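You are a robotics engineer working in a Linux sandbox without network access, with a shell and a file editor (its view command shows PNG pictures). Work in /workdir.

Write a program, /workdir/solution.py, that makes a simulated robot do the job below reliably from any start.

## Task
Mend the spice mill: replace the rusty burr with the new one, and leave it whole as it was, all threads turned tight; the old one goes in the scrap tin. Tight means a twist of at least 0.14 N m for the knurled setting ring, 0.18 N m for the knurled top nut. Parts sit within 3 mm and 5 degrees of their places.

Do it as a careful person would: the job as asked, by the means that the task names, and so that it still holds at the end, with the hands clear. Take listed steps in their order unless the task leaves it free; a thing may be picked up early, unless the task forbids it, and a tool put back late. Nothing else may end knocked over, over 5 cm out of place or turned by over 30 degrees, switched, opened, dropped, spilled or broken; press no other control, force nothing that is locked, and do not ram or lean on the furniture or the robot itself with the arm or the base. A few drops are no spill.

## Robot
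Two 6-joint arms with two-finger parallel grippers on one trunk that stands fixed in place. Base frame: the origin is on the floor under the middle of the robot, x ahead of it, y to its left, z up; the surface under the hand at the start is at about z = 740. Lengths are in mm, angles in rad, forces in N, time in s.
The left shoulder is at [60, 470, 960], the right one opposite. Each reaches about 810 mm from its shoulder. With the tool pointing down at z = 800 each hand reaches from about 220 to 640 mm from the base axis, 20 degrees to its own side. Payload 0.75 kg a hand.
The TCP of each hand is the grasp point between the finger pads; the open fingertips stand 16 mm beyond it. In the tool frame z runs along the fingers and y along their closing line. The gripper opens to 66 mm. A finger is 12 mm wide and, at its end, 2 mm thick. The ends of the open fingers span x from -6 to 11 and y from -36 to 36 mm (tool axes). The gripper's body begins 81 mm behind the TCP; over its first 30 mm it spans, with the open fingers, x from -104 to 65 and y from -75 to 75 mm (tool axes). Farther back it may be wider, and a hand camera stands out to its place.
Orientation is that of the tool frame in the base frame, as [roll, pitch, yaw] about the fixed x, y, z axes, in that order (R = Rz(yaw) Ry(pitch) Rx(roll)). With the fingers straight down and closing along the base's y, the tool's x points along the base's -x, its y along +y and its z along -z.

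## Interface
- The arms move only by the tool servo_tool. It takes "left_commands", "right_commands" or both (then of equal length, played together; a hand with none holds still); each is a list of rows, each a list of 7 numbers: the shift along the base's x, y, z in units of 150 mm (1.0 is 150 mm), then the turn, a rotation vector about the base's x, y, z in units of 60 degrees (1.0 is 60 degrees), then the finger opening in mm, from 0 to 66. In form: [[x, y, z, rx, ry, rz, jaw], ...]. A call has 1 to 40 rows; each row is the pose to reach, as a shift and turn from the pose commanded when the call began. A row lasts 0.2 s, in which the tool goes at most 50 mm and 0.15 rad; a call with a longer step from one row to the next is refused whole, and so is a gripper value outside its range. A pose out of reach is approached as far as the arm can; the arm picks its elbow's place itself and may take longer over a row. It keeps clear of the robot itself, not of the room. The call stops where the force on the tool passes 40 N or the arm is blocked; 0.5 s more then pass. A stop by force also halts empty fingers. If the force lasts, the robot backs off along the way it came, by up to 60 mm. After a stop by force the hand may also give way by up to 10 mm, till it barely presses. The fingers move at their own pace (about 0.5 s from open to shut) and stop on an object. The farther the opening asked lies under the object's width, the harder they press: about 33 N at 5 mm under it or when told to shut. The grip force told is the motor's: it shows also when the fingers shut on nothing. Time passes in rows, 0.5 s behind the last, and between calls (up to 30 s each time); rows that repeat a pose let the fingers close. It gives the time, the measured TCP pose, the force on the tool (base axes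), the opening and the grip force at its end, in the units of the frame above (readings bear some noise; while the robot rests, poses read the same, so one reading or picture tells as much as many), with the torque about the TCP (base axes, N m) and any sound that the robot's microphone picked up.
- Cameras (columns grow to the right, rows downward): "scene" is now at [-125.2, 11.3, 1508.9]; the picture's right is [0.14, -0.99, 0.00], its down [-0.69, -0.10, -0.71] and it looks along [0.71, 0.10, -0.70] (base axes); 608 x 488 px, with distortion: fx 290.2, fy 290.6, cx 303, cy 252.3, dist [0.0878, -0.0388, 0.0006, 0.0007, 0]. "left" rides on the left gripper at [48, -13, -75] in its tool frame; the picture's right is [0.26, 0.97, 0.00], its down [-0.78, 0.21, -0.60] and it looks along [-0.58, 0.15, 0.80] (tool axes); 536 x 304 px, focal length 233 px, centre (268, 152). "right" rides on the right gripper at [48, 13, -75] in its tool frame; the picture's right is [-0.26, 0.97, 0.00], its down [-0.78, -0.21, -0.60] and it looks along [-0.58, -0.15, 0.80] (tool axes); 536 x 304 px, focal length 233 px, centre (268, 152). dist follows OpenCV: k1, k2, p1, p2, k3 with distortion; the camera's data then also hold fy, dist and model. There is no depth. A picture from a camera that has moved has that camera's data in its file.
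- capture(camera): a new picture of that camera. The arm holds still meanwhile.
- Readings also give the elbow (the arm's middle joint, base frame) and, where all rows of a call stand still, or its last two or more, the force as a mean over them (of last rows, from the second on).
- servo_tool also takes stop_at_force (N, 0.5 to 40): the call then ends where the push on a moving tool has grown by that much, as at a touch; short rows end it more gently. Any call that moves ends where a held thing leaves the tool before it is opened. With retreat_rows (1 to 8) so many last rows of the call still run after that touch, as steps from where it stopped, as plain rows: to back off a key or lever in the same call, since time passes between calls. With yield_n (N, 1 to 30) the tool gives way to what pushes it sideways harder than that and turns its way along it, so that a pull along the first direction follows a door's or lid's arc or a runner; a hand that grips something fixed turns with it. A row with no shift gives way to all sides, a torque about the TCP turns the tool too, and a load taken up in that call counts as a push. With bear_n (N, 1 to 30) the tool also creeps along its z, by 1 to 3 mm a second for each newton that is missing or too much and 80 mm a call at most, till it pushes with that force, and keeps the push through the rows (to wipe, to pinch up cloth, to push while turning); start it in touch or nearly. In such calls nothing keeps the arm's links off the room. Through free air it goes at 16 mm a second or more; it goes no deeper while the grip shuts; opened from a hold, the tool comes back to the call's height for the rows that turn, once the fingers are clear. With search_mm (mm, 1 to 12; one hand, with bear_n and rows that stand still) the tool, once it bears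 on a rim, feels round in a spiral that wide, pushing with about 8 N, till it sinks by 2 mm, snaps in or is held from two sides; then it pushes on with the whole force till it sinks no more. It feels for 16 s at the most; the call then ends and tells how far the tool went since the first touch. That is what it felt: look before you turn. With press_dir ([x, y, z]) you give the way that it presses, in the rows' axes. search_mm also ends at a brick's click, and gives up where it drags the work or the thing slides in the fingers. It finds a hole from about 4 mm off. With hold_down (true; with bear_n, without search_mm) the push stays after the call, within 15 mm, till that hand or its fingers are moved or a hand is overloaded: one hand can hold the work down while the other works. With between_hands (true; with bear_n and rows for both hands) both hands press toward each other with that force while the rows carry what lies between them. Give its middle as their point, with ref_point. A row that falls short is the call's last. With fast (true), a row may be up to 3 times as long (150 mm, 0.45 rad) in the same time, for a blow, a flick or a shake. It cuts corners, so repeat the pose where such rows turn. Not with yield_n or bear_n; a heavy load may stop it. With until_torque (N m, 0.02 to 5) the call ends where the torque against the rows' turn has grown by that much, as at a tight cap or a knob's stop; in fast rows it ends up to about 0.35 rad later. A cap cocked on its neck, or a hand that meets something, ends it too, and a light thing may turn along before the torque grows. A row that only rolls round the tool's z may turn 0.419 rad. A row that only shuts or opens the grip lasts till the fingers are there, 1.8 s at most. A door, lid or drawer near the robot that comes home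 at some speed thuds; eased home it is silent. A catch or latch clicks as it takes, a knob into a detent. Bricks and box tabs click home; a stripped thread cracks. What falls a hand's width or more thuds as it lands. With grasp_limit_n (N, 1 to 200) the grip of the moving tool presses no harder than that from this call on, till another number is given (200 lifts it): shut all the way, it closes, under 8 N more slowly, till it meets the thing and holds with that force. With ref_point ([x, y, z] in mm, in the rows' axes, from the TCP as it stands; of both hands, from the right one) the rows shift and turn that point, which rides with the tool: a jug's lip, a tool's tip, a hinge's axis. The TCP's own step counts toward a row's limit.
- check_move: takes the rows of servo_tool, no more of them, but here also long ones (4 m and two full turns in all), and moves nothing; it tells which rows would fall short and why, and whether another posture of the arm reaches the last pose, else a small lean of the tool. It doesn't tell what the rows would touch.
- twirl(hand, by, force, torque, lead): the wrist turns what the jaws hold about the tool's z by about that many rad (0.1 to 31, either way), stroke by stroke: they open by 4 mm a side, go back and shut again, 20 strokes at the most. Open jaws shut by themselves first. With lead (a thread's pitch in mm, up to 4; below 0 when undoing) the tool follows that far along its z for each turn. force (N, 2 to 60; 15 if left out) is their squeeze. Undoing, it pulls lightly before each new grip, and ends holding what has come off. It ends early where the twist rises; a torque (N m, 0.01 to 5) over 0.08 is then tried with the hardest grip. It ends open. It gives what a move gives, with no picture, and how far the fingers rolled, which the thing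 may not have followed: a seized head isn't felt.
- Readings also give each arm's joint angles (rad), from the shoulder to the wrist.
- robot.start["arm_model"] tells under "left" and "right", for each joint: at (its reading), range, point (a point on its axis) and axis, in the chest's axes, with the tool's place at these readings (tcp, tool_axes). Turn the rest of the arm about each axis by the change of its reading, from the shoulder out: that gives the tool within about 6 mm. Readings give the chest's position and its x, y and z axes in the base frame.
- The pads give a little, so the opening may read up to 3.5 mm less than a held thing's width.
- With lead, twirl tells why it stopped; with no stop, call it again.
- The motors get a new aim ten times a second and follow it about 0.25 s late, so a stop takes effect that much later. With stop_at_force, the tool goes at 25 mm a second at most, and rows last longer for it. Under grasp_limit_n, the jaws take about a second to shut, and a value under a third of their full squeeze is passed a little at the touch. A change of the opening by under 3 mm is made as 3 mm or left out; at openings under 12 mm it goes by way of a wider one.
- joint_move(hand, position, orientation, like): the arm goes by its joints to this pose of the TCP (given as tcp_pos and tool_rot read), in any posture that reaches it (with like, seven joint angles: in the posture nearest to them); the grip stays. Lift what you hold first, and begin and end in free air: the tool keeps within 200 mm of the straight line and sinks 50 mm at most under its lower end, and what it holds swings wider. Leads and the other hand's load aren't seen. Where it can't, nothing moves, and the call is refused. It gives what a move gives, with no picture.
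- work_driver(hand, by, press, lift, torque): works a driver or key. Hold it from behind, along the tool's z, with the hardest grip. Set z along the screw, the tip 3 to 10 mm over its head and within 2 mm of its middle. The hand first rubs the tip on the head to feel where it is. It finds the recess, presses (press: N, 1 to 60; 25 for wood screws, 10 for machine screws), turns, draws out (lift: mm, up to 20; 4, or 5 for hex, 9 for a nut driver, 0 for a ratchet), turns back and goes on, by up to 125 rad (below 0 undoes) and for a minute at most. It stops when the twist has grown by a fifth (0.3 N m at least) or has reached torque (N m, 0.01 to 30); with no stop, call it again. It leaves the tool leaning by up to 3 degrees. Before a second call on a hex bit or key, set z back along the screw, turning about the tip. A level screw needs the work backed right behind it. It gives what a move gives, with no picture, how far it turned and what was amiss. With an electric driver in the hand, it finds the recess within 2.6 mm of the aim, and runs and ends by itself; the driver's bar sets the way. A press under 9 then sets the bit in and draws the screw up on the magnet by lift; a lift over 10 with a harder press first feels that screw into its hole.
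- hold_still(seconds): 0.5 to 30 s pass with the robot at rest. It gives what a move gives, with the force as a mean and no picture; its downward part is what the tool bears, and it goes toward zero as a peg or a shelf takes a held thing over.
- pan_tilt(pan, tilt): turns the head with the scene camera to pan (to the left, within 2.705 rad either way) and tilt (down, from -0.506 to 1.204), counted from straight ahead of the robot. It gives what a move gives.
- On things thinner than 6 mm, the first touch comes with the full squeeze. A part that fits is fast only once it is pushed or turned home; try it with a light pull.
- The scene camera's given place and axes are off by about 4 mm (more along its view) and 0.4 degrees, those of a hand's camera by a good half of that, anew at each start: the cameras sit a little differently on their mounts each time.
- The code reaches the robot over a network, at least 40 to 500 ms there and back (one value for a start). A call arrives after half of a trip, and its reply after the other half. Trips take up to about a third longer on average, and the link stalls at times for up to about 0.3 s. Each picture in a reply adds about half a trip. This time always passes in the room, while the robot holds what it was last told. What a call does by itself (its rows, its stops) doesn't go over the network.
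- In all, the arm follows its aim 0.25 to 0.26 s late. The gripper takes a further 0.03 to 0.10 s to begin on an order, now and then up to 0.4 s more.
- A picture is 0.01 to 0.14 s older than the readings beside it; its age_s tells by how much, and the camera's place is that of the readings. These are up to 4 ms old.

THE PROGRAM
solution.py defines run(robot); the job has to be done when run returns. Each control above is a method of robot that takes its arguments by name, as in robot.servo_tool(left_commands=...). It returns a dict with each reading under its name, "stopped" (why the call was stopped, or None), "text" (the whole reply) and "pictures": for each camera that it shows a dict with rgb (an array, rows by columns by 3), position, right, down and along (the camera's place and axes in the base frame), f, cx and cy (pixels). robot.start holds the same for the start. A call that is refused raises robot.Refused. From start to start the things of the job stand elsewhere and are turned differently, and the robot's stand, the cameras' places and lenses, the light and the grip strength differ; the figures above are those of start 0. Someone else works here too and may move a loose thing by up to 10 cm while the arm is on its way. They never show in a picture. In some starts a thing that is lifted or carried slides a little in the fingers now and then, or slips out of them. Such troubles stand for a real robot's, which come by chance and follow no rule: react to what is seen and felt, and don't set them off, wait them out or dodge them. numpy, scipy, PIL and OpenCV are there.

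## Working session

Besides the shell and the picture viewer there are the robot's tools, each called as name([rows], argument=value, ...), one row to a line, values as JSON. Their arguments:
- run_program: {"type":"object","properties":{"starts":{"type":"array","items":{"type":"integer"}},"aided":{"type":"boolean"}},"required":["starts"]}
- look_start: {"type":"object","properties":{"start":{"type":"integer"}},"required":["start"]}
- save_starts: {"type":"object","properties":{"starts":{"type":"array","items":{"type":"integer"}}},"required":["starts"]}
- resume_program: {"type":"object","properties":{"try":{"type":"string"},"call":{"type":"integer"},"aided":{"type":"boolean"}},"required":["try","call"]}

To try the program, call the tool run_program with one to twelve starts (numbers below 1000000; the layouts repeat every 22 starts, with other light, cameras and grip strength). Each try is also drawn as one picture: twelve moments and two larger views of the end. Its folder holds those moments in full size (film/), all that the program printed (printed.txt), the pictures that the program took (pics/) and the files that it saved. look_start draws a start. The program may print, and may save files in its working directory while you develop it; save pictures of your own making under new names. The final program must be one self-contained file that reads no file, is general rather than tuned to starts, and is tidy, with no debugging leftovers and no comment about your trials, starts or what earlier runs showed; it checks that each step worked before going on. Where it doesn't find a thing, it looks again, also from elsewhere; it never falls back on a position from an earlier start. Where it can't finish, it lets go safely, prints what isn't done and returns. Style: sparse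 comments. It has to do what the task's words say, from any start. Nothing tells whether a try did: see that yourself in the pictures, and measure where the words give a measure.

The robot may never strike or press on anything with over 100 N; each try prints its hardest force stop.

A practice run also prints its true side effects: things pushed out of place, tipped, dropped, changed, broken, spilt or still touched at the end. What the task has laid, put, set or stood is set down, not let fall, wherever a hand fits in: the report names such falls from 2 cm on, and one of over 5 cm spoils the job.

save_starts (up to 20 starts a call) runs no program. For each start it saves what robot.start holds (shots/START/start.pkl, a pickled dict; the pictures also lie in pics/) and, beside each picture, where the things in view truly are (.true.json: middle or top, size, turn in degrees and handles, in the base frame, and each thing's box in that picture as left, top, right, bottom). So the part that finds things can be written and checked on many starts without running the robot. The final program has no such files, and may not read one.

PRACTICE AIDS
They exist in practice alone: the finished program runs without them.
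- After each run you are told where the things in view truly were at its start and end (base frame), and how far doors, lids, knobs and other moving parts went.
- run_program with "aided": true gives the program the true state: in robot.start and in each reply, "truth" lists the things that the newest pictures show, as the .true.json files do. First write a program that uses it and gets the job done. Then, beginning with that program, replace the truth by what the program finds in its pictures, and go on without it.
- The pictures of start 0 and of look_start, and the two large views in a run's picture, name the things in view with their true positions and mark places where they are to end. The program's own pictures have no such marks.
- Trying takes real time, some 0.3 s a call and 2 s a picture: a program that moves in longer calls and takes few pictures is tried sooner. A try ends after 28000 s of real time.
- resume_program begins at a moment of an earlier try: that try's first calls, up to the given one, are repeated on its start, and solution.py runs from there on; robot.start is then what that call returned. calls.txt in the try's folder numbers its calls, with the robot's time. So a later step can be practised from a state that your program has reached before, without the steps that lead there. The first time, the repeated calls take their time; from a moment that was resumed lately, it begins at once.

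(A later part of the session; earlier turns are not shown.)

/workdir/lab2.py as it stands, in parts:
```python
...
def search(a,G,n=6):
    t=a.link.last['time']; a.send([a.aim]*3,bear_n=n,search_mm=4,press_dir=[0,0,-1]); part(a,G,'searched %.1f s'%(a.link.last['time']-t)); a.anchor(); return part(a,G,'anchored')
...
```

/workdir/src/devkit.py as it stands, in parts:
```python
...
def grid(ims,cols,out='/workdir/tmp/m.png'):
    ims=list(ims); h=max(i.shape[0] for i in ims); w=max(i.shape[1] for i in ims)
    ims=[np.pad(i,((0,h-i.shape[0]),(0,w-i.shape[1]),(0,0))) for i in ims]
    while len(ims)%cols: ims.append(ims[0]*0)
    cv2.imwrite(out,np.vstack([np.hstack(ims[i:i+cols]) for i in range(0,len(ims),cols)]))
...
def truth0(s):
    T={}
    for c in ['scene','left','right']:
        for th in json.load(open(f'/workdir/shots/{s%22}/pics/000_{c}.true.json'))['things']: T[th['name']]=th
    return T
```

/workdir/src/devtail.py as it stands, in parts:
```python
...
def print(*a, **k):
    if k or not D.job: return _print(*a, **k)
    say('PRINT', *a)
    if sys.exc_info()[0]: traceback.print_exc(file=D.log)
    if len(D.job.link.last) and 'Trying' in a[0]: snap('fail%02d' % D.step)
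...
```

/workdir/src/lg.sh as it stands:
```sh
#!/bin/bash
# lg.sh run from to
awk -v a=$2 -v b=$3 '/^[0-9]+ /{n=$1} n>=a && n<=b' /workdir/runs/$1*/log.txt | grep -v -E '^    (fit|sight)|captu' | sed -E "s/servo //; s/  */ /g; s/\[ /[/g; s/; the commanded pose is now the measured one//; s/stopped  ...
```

View /workdir/tmp/a.png

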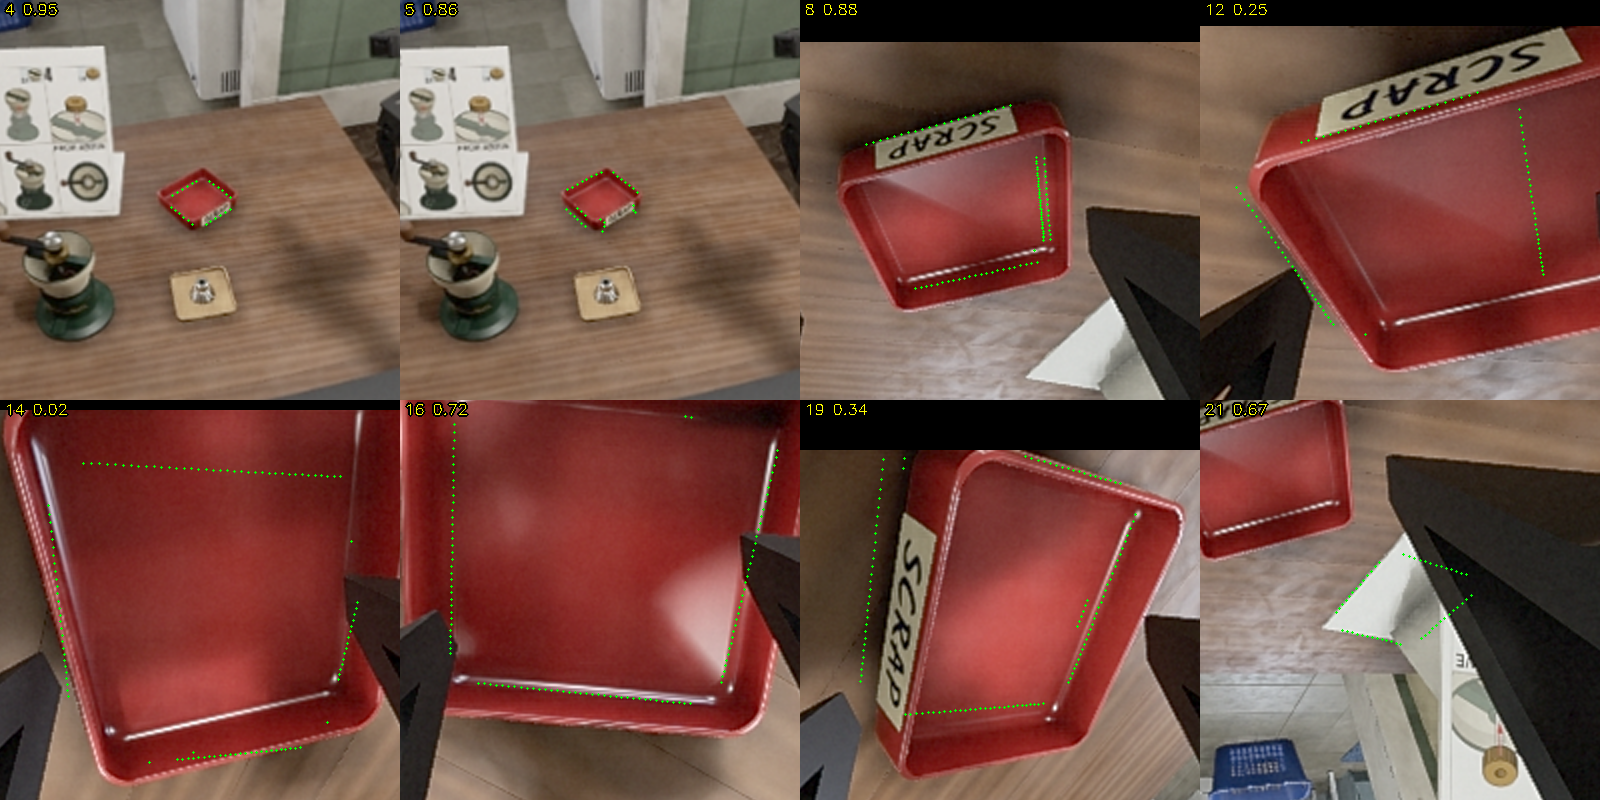

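View /workdir/tmp/b.png

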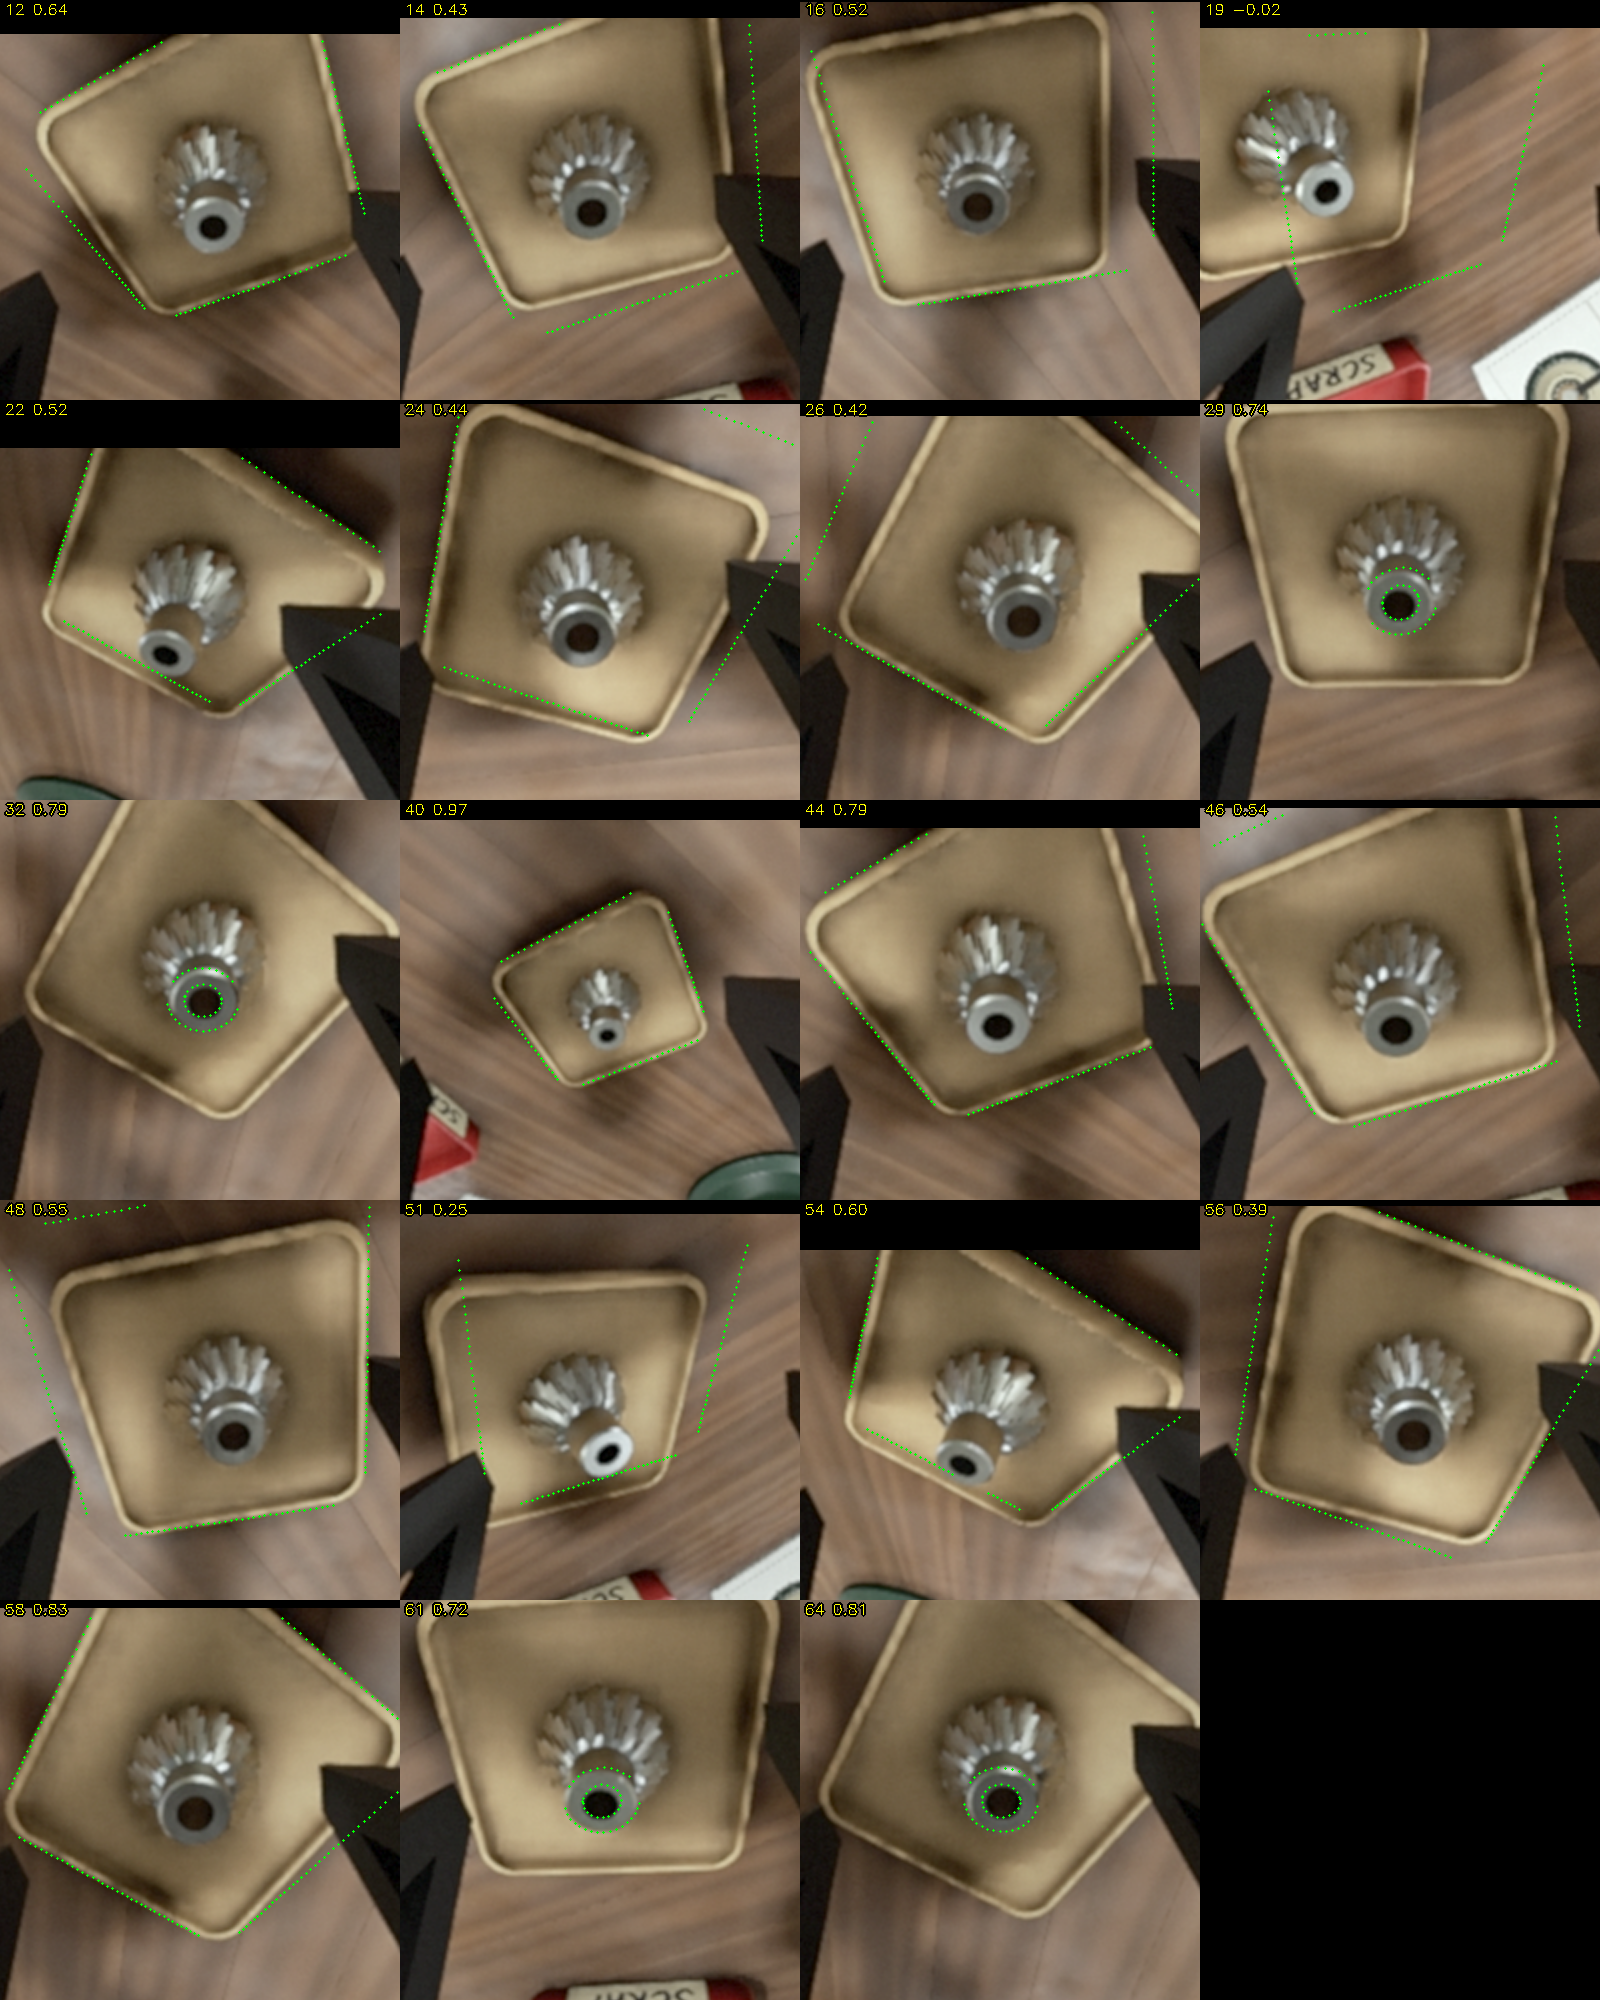

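```bash
cd /workdir/src; cat > _y2.py <<'E'
from devkit import *
import collections
S=collections.defaultdict(list)
for s in range(22):
    T=truth0(s)
    for k,t in T.items(): S[k].append((s,t.get('size')))
for k,v in S.items(): print(k, ' '.join('%d:%s'%(s,'x'.join(str(int(x)) for x in z) if z else None) for s,z in v)); 
print(json.dumps(truth0(0)['spare part tray']), json.dumps(truth0(1)['scrap tin']))
E
python _y2.py | cut -c1-520; ls ../shots
```

```text
spice mill body 0:132x133x172 1:132x133x172 2:132x133x172 3:132x133x172 4:132x133x172 5:132x133x172 6:132x133x172 7:132x133x172 8:132x133x172 9:132x133x172 10:132x133x172 11:132x133x172 12:132x133x172 13:132x133x172 14:132x133x172 15:132x133x172 16:132x133x172 17:132x133x172 18:132x133x172 19:132x133x172 20:132x133x172 21:132x133x172
new burr 0:46x46x34 1:46x46x34 2:46x46x34 3:46x46x34 4:46x46x34 5:46x46x34 6:46x46x34 7:46x46x34 8:46x46x34 9:46x46x34 10:46x46x34 11:46x46x34 12:46x46x34 13:46x46x34 14:46x46x34 15:46x46x34 16:46x46x34 17:46x46x34 18:46x46x34 19:46x46x34 20:46x46x34 21:46x46x34
mill hopper 0:104x104x56 1:104x104x56 2:104x104x56 3:104x104x56 4:104x104x56 5:104x104x56 6:104x104x56 7:104x104x56 8:104x104x56 9:104x104x56 10:104x104x56 11:104x104x56 12:104x104x56 13:104x104x56 14:104x104x56 15:104x104x56 16:104x104x56 17:104x104x56 18:104x104x56 19:104x104x56 20:104x104x56 21:104x104x56
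mill crank 0:103x23x33 1:103x23x33 2:103x23x33 3:103x23x33 4:103x23x33 5:103x23x33 6:103x23x33 7:103x23x33 8:103x23x33 9:103x23x33 10:103x23x33 11:103x23x33 12:103x23x33 13:103x23x33 14:103x23x33 15:103x23x33 16:103x23x33 17:103x23x33 18:103x23x33 19:103x23x33 20:103x23x33 21:103x23x33
knurled setting ring 0:36x36x12 1:36x36x12 2:36x36x12 3:36x36x12 4:36x36x12 5:36x36x12 6:36x36x12 7:36x36x12 8:36x36x12 9:36x36x12 10:36x36x12 11:36x36x12 12:36x36x12 13:36x36x12 14:36x36x12 15:36x36x12 16:36x36x12 17:36x36x12 18:36x36x12 19:36x36x12 20:36x36x12 21:36x36x12
knurled top nut 0:26x26x18 1:26x26x18 2:26x26x18 3:26x26x18 4:26x26x18 5:26x26x18 6:26x26x18 7:26x26x18 8:26x26x18 9:26x26x18 10:26x26x18 11:26x26x18 12:26x26x18 13:26x26x18 14:26x26x18 15:26x26x18 16:26x26x18 17:26x26x18 18:26x26x18 19:26x26x18 20:26x26x18 21:26x26x18
rusty burr 0:46x46x34 1:46x46x34 2:46x46x34 3:46x46x34 4:46x46x34 5:46x46x34 6:46x46x34 7:46x46x34 8:46x46x34 9:46x46x34 10:46x46x34 11:46x46x34 12:46x46x34 13:46x46x34 14:46x46x34 15:46x46x34 16:46x46x34 17:46x46x34 18:46x46x34 19:46x46x34 20:46x46x34 21:46x46x34
scrap tin 0:114x104 1:114x104 2:114x104 3:114x104 4:114x104 5:114x104 6:114x104 7:114x104 8:114x104 9:114x104 10:114x104 11:114x104 12:114x104 13:114x104 14:114x104 15:114x104 16:114x104 17:114x104 18:114x104 19:114x104 20:114x104 21:114x104
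spare part tray 0:100x100x12 1:100x100x12 2:100x100x12 3:100x100x12 4:100x100x12 5:100x100x12 6:100x100x12 7:100x100x12 8:100x100x12 9:100x100x12 10:100x100x12 11:100x100x12 12:100x100x12 13:100x100x12 14:100x100x12 15:100x100x12 16:100x100x12 17:100x100x12 18:100x100x12 19:100x100x12 20:100x100x12 21:100x100x12
small yellow t-shirt 1:None
{"name": "spare part tray", "centre": [437.0, -10.0, 746.0], "size": [100.0, 100.0, 12.0], "yaw": -116.0, "tilt": 0, "foot_top_z": [740.0, 752.0], "box": [275, 75, 339, 134]} {"name": "scrap tin", "top": [601.0, -96.0, 744.0], "size": [114.0, 104.0], "yaw": -104.0}
0
1
10
11
12
13
14
15
16
17
18
19
2
20
21
3
4
5
6
7
8
9
```

```bash
cd /workdir/runs; awk '/^[0-9]+ /{n=$1} n>=6 && n<=68' 027_start22/log.txt | grep -E "fit|sight|^[0-9]+ .*servo r" | sed -E 's/ +/ /g; s/\[ /[/g' | cut -c1-150 | awk '/fit/{print prev; print} /sight (True|False)/{print} {if ($0 ~ /servo/) prev=$0}' | head -60; cd ../src; python vf.py 027_start22 6 12 100
```

```text
7 18.7 servo r 3 p [369.7 -94.9 914.2] j6 0.00 F [0.6 0.9 1.3] Tz -0.02 o 65.9
 fit r 87 swing 0.49 cpu 1.2 ('like 0.90 share 0.98 n 83', '[436.5 -0.5 752.2] yaw -29.1 tilt 4.3')
7 18.7 servo r 3 p [369.7 -94.9 914.2] j6 0.00 F [0.6 0.9 1.3] Tz -0.02 o 65.9
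 sight True misfit 13.0
 sight True misfit 13.0
11 24.7 servo r 6 p [421.2 -32. 834.6] j6 -0.02 F [1. 0.6 0.7] Tz -0.03 o 65.9
 fit r 8 swing 0.09 cpu 0.1 ('like 0.64 share 0.67 n 106', '[440.2 -4.6 736.1] yaw -27.7 tilt 2.3')
11 24.7 servo r 6 p [421.2 -32. 834.6] j6 -0.02 F [1. 0.6 0.7] Tz -0.03 o 65.9
 sight True misfit 26.0
 sight True misfit 26.0
13 28.4 servo r 14 p [426.7 -2.7 831. ] j6 -1.46 F [-2.8 -4.5 -0.1] Tz 0.02 o 65.9
 fit r 15 swing 0.08 cpu 0.1 ('like 0.43 share 0.50 n 103', '[450.9 10.7 740.7] yaw -26.3 tilt 0.3')
13 28.4 servo r 14 p [426.7 -2.7 831. ] j6 -1.46 F [-2.8 -4.5 -0.1] Tz 0.02 o 65.9
 sight True misfit 44.3
 sight True misfit 44.3
15 32.0 servo r 13 p [444.3 3.3 832.7] j6 -2.84 F [-4. -4.7 0.1] Tz 0.07 o 65.9
 fit r 8 swing 0.07 cpu 0.1 ('like 0.52 share 0.61 n 105', '[448.6 1.1 739.5] yaw -24.0 tilt 1.6')
15 32.0 servo r 13 p [444.3 3.3 832.7] j6 -2.84 F [-4. -4.7 0.1] Tz 0.07 o 65.9
 sight True misfit 65.7
 sight True misfit 65.7
18 36.0 servo r 6 p [386.1 -36.3 837.3] j6 -1.22 F [2.1 3. -1.3] Tz 0.0 o 65.9
 fit r 8 swing 0.07 cpu 0.1 ('like -0.02 share 0.11 n 89', '[442.7 -8.3 740.1] yaw -25.0 tilt 0.4')
18 36.0 servo r 6 p [386.1 -36.3 837.3] j6 -1.22 F [2.1 3. -1.3] Tz 0.0 o 65.9
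 sight False misfit 65.7
 sight False misfit 65.7
21 39.7 servo r 4 p [422.9 -73.5 833.7] j6 0.93 F [1.3 1.4 -1.4] Tz 0.02 o 65.9
 fit r 8 swing 0.07 cpu 0.1 ('like 0.52 share 0.74 n 95', '[436.6 -10.5 743.1] yaw -28.6 tilt 1.2')
21 39.7 servo r 4 p [422.9 -73.5 833.7] j6 0.93 F [1.3 1.4 -1.4] Tz 0.02 o 65.9
 sight True misfit 113.3
 sight True misfit 113.3
23 43.9 servo r 16 p [453.5 -12.3 829.5] j6 2.35 F [-3.1 -4.4 -0.3] Tz -0.03 o 65.9
 fit r 5 swing 0.07 cpu 0.1 ('like 0.44 share 0.54 n 110', '[446.1 -8.6 740.8] yaw -24.6 tilt 0.8')
23 43.9 servo r 16 p [453.5 -12.3 829.5] j6 2.35 F [-3.1 -4.4 -0.3] Tz -0.03 o 65.9
 sight True misfit 117.4
 sight True misfit 117.4
25 47.3 servo r 12 p [444.9 -23.7 828.3] j6 1.05 F [4. 4.1 0. ] Tz 0.01 o 65.9
 fit r 5 swing 0.07 cpu 0.1 ('like 0.42 share 0.43 n 111', '[447.0 -7.1 740.3] yaw -24.7 tilt 0.7')
25 47.3 servo r 12 p [444.9 -23.7 828.3] j6 1.05 F [4. 4.1 0. ] Tz 0.01 o 65.9
 sight True misfit 126.6
 sight True misfit 126.6
28 50.6 servo r 2 p [422.8 -6.6 830. ] j6 -1.18 F [-2.6 -4.2 1.1] Tz 0.03 o 65.9
 fit r 27 swing 0.00 cpu 0.1 ('like 0.74 share 0.47 n 45', '[437.7 -11.4 739.6] yaw -25.6 tilt 0.4')
28 50.6 servo r 2 p [422.8 -6.6 830. ] j6 -1.18 F [-2.6 -4.2 1.1] Tz 0.03 o 65.9
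 sight True misfit 4.1
 sight True misfit 4.1
31 53.8 servo r 2 p [444. -28.4 829.3] j6 1.06 F [4. 5.5 -1.3] Tz -0.01 o 65.9
 fit r 6 swing 0.00 cpu 0.1 ('like 0.79 share 0.73 n 48', '[439.7 -6.0 742.6] yaw -25.8 tilt 0.1')
31 53.8 servo r 2 p [444. -28.4 829.3] j6 1.06 F [4. 5.5 -1.3] Tz -0.01 o 65.9
 sight True misfit 7.7
 sight True misfit 7.7
39 65.4 servo r 5 p [369.2 -95.9 916.6] j6 -0.08 F [1.8 2. 0.4] Tz -0.03 o 65.9
 fit r 25 swing 0.46 cpu 0.5 ('like 0.97 share 0.72 n 83', '[444.9 -1.3 743.5] yaw -26.3 tilt 2.6')
39 65.4 servo r 5 p [369.2 -95.9 916.6] j6 -0.08 F [1.8 2. 0.4] Tz -0.03 o 65.9
 sight True misfit 11.6
 sight True misfit 11.6
43 70.5 servo r 6 p [418.5 -34.8 833.8] j6 -0.07 F [0.5 -0.1 0.8] Tz -0.03 o 65.9
 fit r 6 swing 0.09 cpu 0.1 ('like 0.79 share 0.78 n 102', '[441.8 -3.8 736.8] yaw -29.3 tilt 1.3')
43 70.5 servo r 6 p [418.5 -34.8 833.8] j6 -0.07 F [0.5 -0.1 0.8] Tz -0.03 o 65.9
 sight True misfit 26.6
 sight True misfit 26.6
```

View /workdir/tmp/m.png

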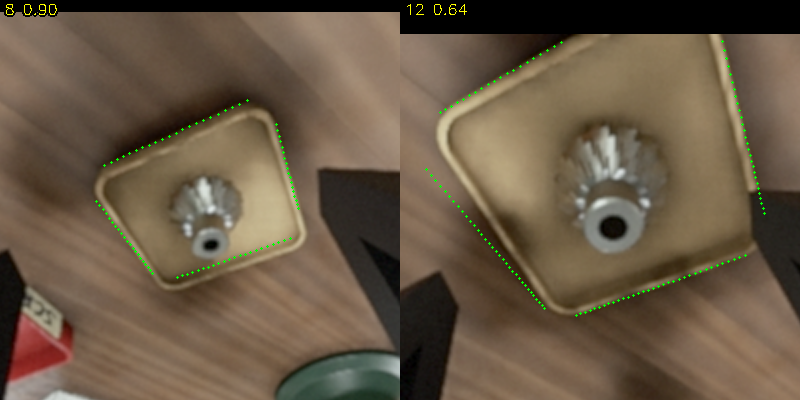

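```bash
cd /workdir/runs; sed -E 's/ tilt 0.0//g; s/ 740.0//g' 027_start24/out.txt | cut -c1-165 | sed -n '19,75p' | grep -v -E "spot|located (rusty|new|scrap|tray)|grip (rusty|new)"
```

```text
#137 253s grip top nut shift [0. 0. 0.] turn [0. 0. 0.] now [349.1 265.3 759.4] yaw 80.4 tilt 0.7 TRUE#137 [338.0, 261.0] foot 759.0 yaw 51.0 tilt 0
#142 259s located top nut [348.8 266.1] yaw 80.5 TRUE#142 [337.0, 261.0] foot yaw 51.0 tilt 0
#142 259s == step 4 take_off crank wall 438
#148 267s located mill [558.6 239.3] yaw -63.5 TRUE#148 [547.0, 230.0] foot yaw -64.0 tilt 0
#160 284s > heard: thud
#160 284s > stopped in row 7 (left hand): the held thing left the tool; the commanded pose is now the measured one
#161 284s PRINT Trying to take off the crank: the crank left the fingers.
#166 291s hand search crank [494.4 356.1] yaw -33.2 TRUE#166 [453.0, 370.0] foot yaw -33.0 tilt 0
#169 298s located crank [495.1 355.7] yaw -33.1 TRUE#169 [453.0, 370.0] foot yaw -33.0 tilt 0
#169 298s FOUND crank on table TRUE#169 [453.0, 370.0] foot yaw -33.0 tilt 0
#169 298s == step 4 take_off crank wall 489
#169 298s == step 5 take_off setting ring wall 489
#175 307s located mill [558.5 239.2] yaw -63.5 TRUE#175 [547.0, 230.0] foot yaw -64.0 tilt 0
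#199 356s loose True
#205 366s grip setting ring shift [-0.55  0.81  0.71] turn [0.65 0.24 0.  ] now [437.9 104.8 763.0] yaw 72.5 tilt 1.4 TRUE#205 [424.0, 99.0] foot 762.0 yaw -118.0 ti
#210 372s located setting ring [437.8 105.7] yaw 72.5 TRUE#210 [424.0, 99.0] foot yaw -118.0 tilt 0
#210 372s == step 6 take_off hopper wall 609
#216 381s located mill [558.3 239.2] yaw -63.4 TRUE#216 [547.0, 230.0] foot yaw -64.0 tilt 0
#229 400s grip hopper shift [-2.08  0.9  -1.05] turn [ 1.04  1.27 -0.67] now [591.1 401.1 763.2] yaw -34.2 tilt 1.9 TRUE#229 [582.0, 394.0] foot 763.0 yaw -35.0 tilt
#235 408s located hopper [589.2 402.4] yaw -36.1 TRUE#235 [579.0, 395.0] foot yaw -36.0 tilt 0
#235 408s == step 7 take_off rusty burr wall 654
#242 417s located mill [558.6 238.3] yaw -63.5 TRUE#242 [547.0, 230.0] foot yaw -64.0 tilt 0
#257 440s == step 8 scrap wall 694
#260 445s scene scrap tin [621.4 -79.7] yaw -89.8 TRUE#260 [605.0, -85.0] foot 0 yaw -90.0 tilt None
#291 490s == step 9 fetch wall 756
#325 536s located mill [558.4 241.8] yaw -63.5 TRUE#325 [548.0, 234.0] foot yaw -60.0 tilt 0
#325 536s == step 10 put_on new burr wall 811
#329 542s NOT sighted new burr like 0.02
#331 544s hand search new burr [390.7 85.5] yaw 13.1 TRUE#331 [379.0, 81.0] foot yaw -84.0 tilt 0
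#343 560s held sight mill like 0.84 [558.3 242.0] yaw -63.5
#348 567s blocked at 159.0
#350 578s feel False height 75.2
#350 578s PRINT Trying to fit the new burr: the new burr does not go down the spindle.
#351 580s loose True
#365 598s == step 10 put_on new burr wall 903
```

```bash
cd /workdir/runs; sed -E 's/ tilt 0.0//g; s/ 740.0//g' 027_start24/out.txt | cut -c1-165 | sed -n '76,125p' | grep -v -E "spot|located (rusty|new|scrap|tray)|grip (rusty|new)"; cd ../src; ./lg.sh 027_start24 235 258 140; ./lg.sh 027_start24 343 351 250
```

```text
#377 613s held sight mill like 0.90 [558.4 242.0] yaw -63.5
#384 623s blocked at 159.7
#386 630s feel True height 136.7
#388 633s slid down new burr height error -1.4 F [ 1.5 -0.4  5.9]
#395 643s located mill [558.8 241.8] yaw -63.4 TRUE#395 [548.0, 234.0] foot yaw -60.0 tilt 0
#395 643s measure new burr like 0.00 [0.0 0.0 0.0] yaw 0.0 TRUE#395 [548.0, 235.0] foot 810.0 yaw -47.0 tilt 0
#395 643s == step 11 put_on hopper wall 962
#400 649s located hopper [588.6 401.8] yaw -36.2 TRUE#400 [579.0, 395.0] foot yaw -36.0 tilt 0
#409 662s grip hopper shift [-1.68  0.64  1.07] turn [ 0.92 -0.26 -1.83] now [559.0 239.4 895.1] yaw -58.6 tilt 1.4 TRUE#409 [547.0, 234.0] foot 896.0 yaw -60.0 tilt
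#409 662s held sight mill like 0.93 [558.8 241.5] yaw -63.4
#414 669s blocked at 116.8
#416 677s feel True height 80.8
#419 680s slid down hopper height error -1.5 F [1.1 0.2 9.8]
#426 689s located mill [558.1 241.7] yaw -62.1 TRUE#426 [548.0, 234.0] foot yaw -60.0 tilt 0
#426 689s measure hopper like 0.59 [-0.0 0.3 81.9] yaw 0.8 tilt 0.4 TRUE#426 [548.0, 235.0] foot 822.0 yaw -62.0 tilt 0
#426 689s == step 12 put_on setting ring wall 1033
#432 696s located setting ring [436.1 104.4] yaw 72.5 TRUE#432 [424.0, 99.0] foot yaw -118.0 tilt 0
#437 704s > stopped in row 5 (left hand): the held thing left the tool; the commanded pose is now the measured one
#438 705s PRINT Trying to fit the setting ring: the setting ring left the fingers.
#443 710s hand search setting ring [432.0 106.4] yaw 74.8 TRUE#443 [422.0, 100.0] foot yaw -113.0 tilt 0
#447 715s located setting ring [432.9 106.3] yaw 74.8 TRUE#447 [422.0, 100.0] foot yaw -113.0 tilt 0
#447 715s FOUND setting ring on table TRUE#447 [422.0, 100.0] foot yaw -113.0 tilt 0
#447 715s == step 12 put_on setting ring wall 1059
#452 719s located setting ring [433.4 106.1] yaw 74.8 TRUE#452 [422.0, 100.0] foot yaw -113.0 tilt 0
#459 733s grip setting ring shift [-1.73  0.04 -0.33] turn [ 0.02  0.19 -0.  ] now [556.0 242.2 941.6] yaw -110.9 tilt 0.4 TRUE#459 [544.0, 237.0] foot 941.0 yaw 57.
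#459 733s held sight mill like 0.66 [558.3 241.4] yaw -62.1
#466 743s blocked at 161.2
#468 751s feel True height 143.2
#470 753s slid down setting ring height error 0.1 F [ 2.6 -1.2  6.8]
#473 760s loose False
#497 808s tighten setting ring True (np.float64(0.075),)
#497 808s screwed setting ring left 0.5
#504 817s located mill [557.9 241.5] yaw -61.5 TRUE#504 [548.0, 234.0] foot yaw -60.0 tilt 0
#504 817s measure setting ring like 0.50 [0.1 -0.2 139.8] yaw -0.0 tilt 0.2 TRUE#504 [548.0, 235.0] foot 878.0 yaw 55.0 tilt 0
#504 817s == step 13 put_on crank wall 1232
#509 824s located crank [495.0 354.8] yaw -32.5 TRUE#509 [453.0, 370.0] foot yaw -33.0 tilt 0
#518 836s PRINT Trying to fit the crank: the fingers did not get round the crank.
#521 840s == step 13 put_on crank wall 1268
#525 845s located crank [494.9 354.9] yaw -32.4 TRUE#525 [453.0, 370.0] foot yaw -33.0 tilt 0
#534 858s PRINT Trying to fit the crank: the fingers did not get round the crank.
#537 862s == step 13 put_on crank wall 1300
#541 866s located crank [495.3 354.8] yaw -32.3 TRUE#541 [453.0, 370.0] foot yaw -33.0 tilt 0
#550 879s PRINT Trying to fit the crank: the fingers did not get round the crank.
#553 883s == step 13 put_on crank wall 1331
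#557 887s located crank [495.2 354.8] yaw -32.3 TRUE#557 [453.0, 370.0] foot yaw -33.0 tilt 0
#566 899s PRINT Trying to fit the crank: the fingers did not get round the crank.
#569 904s == step 13 put_on crank wall 1363
#574 909s located crank [495.3 354.9] yaw -32.5 TRUE#574 [453.0, 370.0] foot yaw -33.0 tilt 0
#583 922s PRINT Trying to fit the crank: the fingers did not get round the crank.
 * #235 408s located hopper [589.2 402.4 740.0] yaw -36.1 TRUE#235 [579.0, 395.0] foot 740.0 yaw -36.0 tilt 0
 * #235 408s == step 7 take_off rusty burr wall 654
== step 7
236 410.1 l 5 p [580.4 406.3 958.7] j6 -0.34 F [0.2 -0.2 -1.2] Tz -0.05 o 65.9
237 411.8 l 5 p [579.8 406.1 961.2] j6 1.17 F [1.9 -0.4 -0.1] Tz -0.02 o 65.9
238 413.6 l 6 p [540.5 231. 974.7] j6 1.19 F [-3.4 0.6 -0.6] Tz 0.01 o 65.9
240 415.8 l 6 p [540.8 231.7 975.8] j6 -1.05 F [-2.8 0.8 -1.4] Tz 0.07 o 65.9
241 416.8 l 2 p [551.7 257.8 972.6] j6 -1.06 F [-0.6 1.3 -0.1] Tz 0.0 o 65.9
 * #242 417s located mill [558.6 238.3 740.0] yaw -63.5 TRUE#242 [547.0, 230.0] foot 740.0 yaw -64.0 tilt 0
243 420.8 l 12 p [558.1 238.8 955. ] j6 0.13 F [2.7 -0.7 0. ] Tz -0.02 o 37.8
244 422.6 l 6 p [558.6 237.7 854.7] j6 0.07 F [-0.2 0.7 0.8] Tz 0.03 o 37.8
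245 423.6 l 2 p [558.3 237.8 849.3] j6 0.06 F [0. -0.5 0.5] Tz 0.01 o 37.8
246 424.8 l 2 p [558.3 237.6 849.2] j6 0.07 F [1.3 0.3 -0.2] Tz 0.0 o 20.3
 shut miss [0.72 0.51 0.06]
247 427.5 l 10 p [557.7 241.9 959.8] j6 0.13 F [0.2 0.4 -2.2] Tz -0.03 o 18.7
248 428.5 l 2 p [555.9 243.1 980.1] j6 0.19 F [-5.1 2.4 -2.3] Tz 0.0 o 18.7
 * #249 428s spot rusty burr [335.0 130.0 740.0] yaw -82.3
250 430.9 l 8 p [332.5 130. 982.5] j6 0.17 F [1.9 -3.5 -0.4] Tz -0.02 o 18.7
251 433.4 l 9 p [332.3 128.9 801.9] j6 0.10 F [-0.8 -1.1 0.2] Tz 0.02 o 18.7
 * #252 433s grip rusty burr shift [0.07 0.25 -0.42] turn [0.39 0.52 -0. ] now [332.2 129.4 763.0] yaw -89.7 tilt 0.9 TRUE#252 [322.0, 123.0
253 435.8 l 7 p [334.8 125.9 784.9] j6 0.10 F [-2.3 4.6 17.6] Tz 0.03 o 18.7
254 437.0 l 2 p [334.8 126.3 785. ] j6 0.10 F [0. 0.9 0. ] Tz 0.0 o 39.0
255 438.0 l 2 p [334.5 125.2 802.8] j6 0.19 F [-0.2 0.7 -1.9] Tz -0.03 o 39.0
256 439.5 l 3 p [321.6 138.5 818.2] j6 0.20 F [1.5 -1.8 -1. ] Tz 0.04 o 65.9
 * #257 440s located rusty burr [337.0 124.3 740.0] yaw -89.9 TRUE#257 [324.0, 120.0] foot 740.0 yaw -73.0 tilt 0
 * #257 440s == step 8 scrap wall 694
== step 8
258 441.6 l 6 p [320.3 138.8 961. ] j6 0.28 F [0.5 -0.1 -1. ] Tz -0.02 o 65.9
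 * #343 560s grip new burr shift [-2.86 0.46 -0. ] turn [1.08 0.37 -0. ] now [558.1 244.2 941.9] yaw 37.5 tilt 1.3 TRUE#343 [547.0, 238.0] foot 943.0 yaw -59.0 tilt 0
 * #343 560s held sight mill like 0.84 [558.3 242.0 740.0] yaw -63.5
344 561.1 l 3 p [554. 243.6 957.3] j6 0.07 F [0.7 0.5 -0.3] Tz -0.01 o 19.9
345 562.3 l 3 p [554. 243. 955.4] j6 0.07 F [0.6 0.1 -1.7] Tz -0.03 o 19.9
346 563.6 l 3 p [555.6 242.5 958.4] j6 0.07 F [3.7 -1.7 -0.5] Tz 0.03 o 19.9
347 565.2 l 5 p [555. 242.6 946.5] j6 0.07 F [0.4 -1. 0.5] Tz 0.0 o 19.9
348 566.8 l 5 p [556.1 241.6 938.9] j6 0.07 F [0.6 -0.5 8.3] Tz 0.03 o 19.1
 * #348 567s blocked at 159.0
349 577.6 l 3 SEARCH p [558.3 240.7 855.2] j6 0.07 F [1.9 -0.1 0.4] Tz -0.02 o 19.1 went: [2.3, -0.6, -84.1]
350 578.5 anchor p [558.1 240.4 855.1] j6 0.07 F [2.3 -0.5 -2.3] Tz 0.02 o 19.1
 * #350 578s feel False height 75.2
 * #350 578s PRINT Trying to fit the new burr: the new burr does not go down the spindle.
Traceback (most recent call last):
 File "solution.py", line 1257, in attempt
 step(*arguments)
 ~~~~^^^^^^^^^^^^
 File "solution.py", line 1398, in f
 return step(*a)
 File "solution.py", line 1194, in put_on
 self.slide_down(part)
 ~~~~~~~~~~~~~~~^^^^^^
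 File "solution.py", line 1327, in outer
 r = inner(self, *a, **k)
 File "solution.py", line 1146, in slide_down
 raise Trouble(f'the {part.name} does not go down the spindle')
<run_path>.Trouble: the new burr does not go down the spindle
351 579.7 l 3 p [558. 240.4 860.7] j6 0.07 F [2.1 -1.2 -3. ] Tz 0.04 o 19.1
 * #351 580s loose True
```

```bash
cd /workdir/runs; cat > /workdir/src/_slips.py <<'E'
import glob,re,sys
for d in sorted(glob.glob('/workdir/runs/0[1-9][0-9]_start*')):
    if int(d.split('/')[-1][:3])<int(sys.argv[1]): continue
    try: L=[l for l in open(d+'/log.txt')]
    except: continue
    calls=[(i,l) for i,l in enumerate(L) if re.match(r'\d+ ',l)]
    for k,(i,l) in enumerate(calls):
        if 'left the tool' in l:
            f=lambda l: re.sub(r'\s+',' ',l).replace('[ ','[')
            g=lambda l: (re.search(r'^\d+ [\d.]+',l).group(0), re.search(r' [lr] (\d+)',l).group(1), re.search(r'p \[[^\]]*\]',f(l)).group(0))
            # find grip call
            j=k-1
            op=lambda l: float(re.search(r' o ([\d.]+)',l).group(1))
            side=l.split()[3]
            prev=[c for c in calls[:k] if c[1].split()[3]==side and 'servo' in c[1]]
            w=op(prev[-1][1]); j=len(prev)-1
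            while j>0 and abs(op(prev[j-1][1])-w)<3: j-=1
            nxt=[x for x in L[i:i+80] if 'FOUND' in x or 'hand search' in x]
            print(d.split('/')[-1], 'grip',g(prev[j][1]), 'last',g(prev[-1][1])[2], 'slip',g(l), re.search(r'row (\d+)',l).group(0), 'thud' if 'thud' in l else '', re.sub(r'.*(search|FOUND)','',nxt[0].strip()).replace(' 740.0','')[:100] if nxt else '')
E
python /workdir/src/_slips.py 10 | sed "s/[(),']//g; s/p \[/[/g"
```

```text
021_start12 grip 156 299.4 2 [407.6 59.2 900.8] last [408.2 59.9 909. ] slip 159 306.1 3 [406.4 59.5 939.3] row 3  
021_start15 grip 124 230.2 2 [497.2 128.2 956.3] last [498.4 130. 908.8] slip 126 233.0 2 [484.3 118.8 909.4] row 2  
021_start7 grip 286 476.2 2 [310.5 -78.8 778.7] last [310.5 -78.8 778.7] slip 287 477.8 7 [311.1 -78.8 904.1] row 5  
021_start8 grip 402 710.5 2 [353.6 212.4 758.2] last [353.6 212.4 758.2] slip 403 712.6 7 [355.8 212.9 935.1] row 7 thud 
027_start19 grip 558 973.1 2 [319.5 36. 761.1] last [319.5 36. 761.1] slip 559 974.2 8 [318.6 36.3 818.6] row 3   crank [304.4 48.9] yaw -142.4 tilt 0.0 TRUE#565 [329.0 68.0] foot yaw -144.0 tilt 0
027_start19 grip 586 1015.1 2 [304.1 48.4 759.4] last [304.1 48.4 759.4] slip 587 1016.6 8 [304. 47.7 858.5] row 4   crank [299.4 53.8] yaw -145.4 tilt 0.0 TRUE#593 [326.0 69.0] foot yaw -147.0 tilt 0
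027_start23 grip 312 592.8 2 [392.3 -67.9 782.6] last [392.3 -67.9 782.6] slip 313 594.6 8 [392.9 -68. 889.7] row 4   new burr [393.1 -68.0 744.0] yaw -7.6 tilt 0.0 TRUE#319 [388.0 -67.0] foot 744.0 yaw -107.0 tilt 0
027_start23 grip 474 877.0 2 [349.1 240.6 760.3] last [349.1 240.6 760.3] slip 475 878.6 8 [350.5 239.7 858.4] row 4   crank [353.0 235.0] yaw -69.6 tilt 0.0 TRUE#481 [336.0 270.0] foot yaw -70.0 tilt 0
027_start23 grip 522 964.8 2 [539.6 293.9 759.5] last [539.2 293.3 962. ] slip 524 970.3 25 [515.9 235.5 962.5] row 8 thud  top nut [490.9 268.1] yaw 140.1 tilt 0.0 TRUE#529 [488.0 265.0] foot yaw 11.0 tilt 180
027_start23 grip 573 1065.3 2 [483.9 306.7 759.1] last [381.5 291.6 781.8] slip 590 1114.7 6 [382.6 290.8 766.2] row 4   top nut [393.8 312.0] yaw 135.1 tilt 0.0 TRUE#596 [393.0 308.0] foot yaw 22.0 tilt 180
027_start24 grip 155 277.3 2 [560.1 236.3 909.6] last [452.1 382.4 963.6] slip 160 283.7 9 [454.6 381.6 823.8] row 7 thud  crank [494.4 356.1] yaw -33.2 tilt 0.0 TRUE#166 [453.0 370.0] foot yaw -33.0 tilt 0
027_start24 grip 436 702.5 2 [435.7 103.7 760.3] last [435.7 103.7 760.3] slip 437 704.0 8 [435.8 104. 884.7] row 5   setting ring [432.0 106.4] yaw 74.8 tilt 0.0 TRUE#443 [422.0 100.0] foot yaw -113.0 tilt 0
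027_start29 grip 127 235.4 2 [396.9 27.8 924.2] last [397.9 27.3 957.2] slip 133 247.9 25 [431.4 213.8 958.8] row 22 thud  top nut [361.4 100.8] yaw 95.8 tilt 0.0 TRUE#144 [355.0 99.0] foot yaw 86.0 tilt 0
```

```bash
cd /workdir/src; ls ../runs/027_start29/film; python - <<'E'
from devkit import *
import glob
fs=sorted(glob.glob('/workdir/runs/027_start29/film/*'))
im=[cv2.imread(f) for f in fs]; print([i.shape for i in im][:3])
grid([im[k] for k in (1,6,10,11)],2)
E
cp ../tmp/m.png ../tmp/a.png; python vf.py 027_start23 525 545 50
```

```text
00_0s.png
01_28s.png
02_64s.png
03_123s.png
04_174s.png
05_242s.png
06_325s.png
07_425s.png
08_517s.png
09_639s.png
10_747s.png
11_871s.png
[(400, 640, 3), (400, 640, 3), (400, 640, 3)]
```

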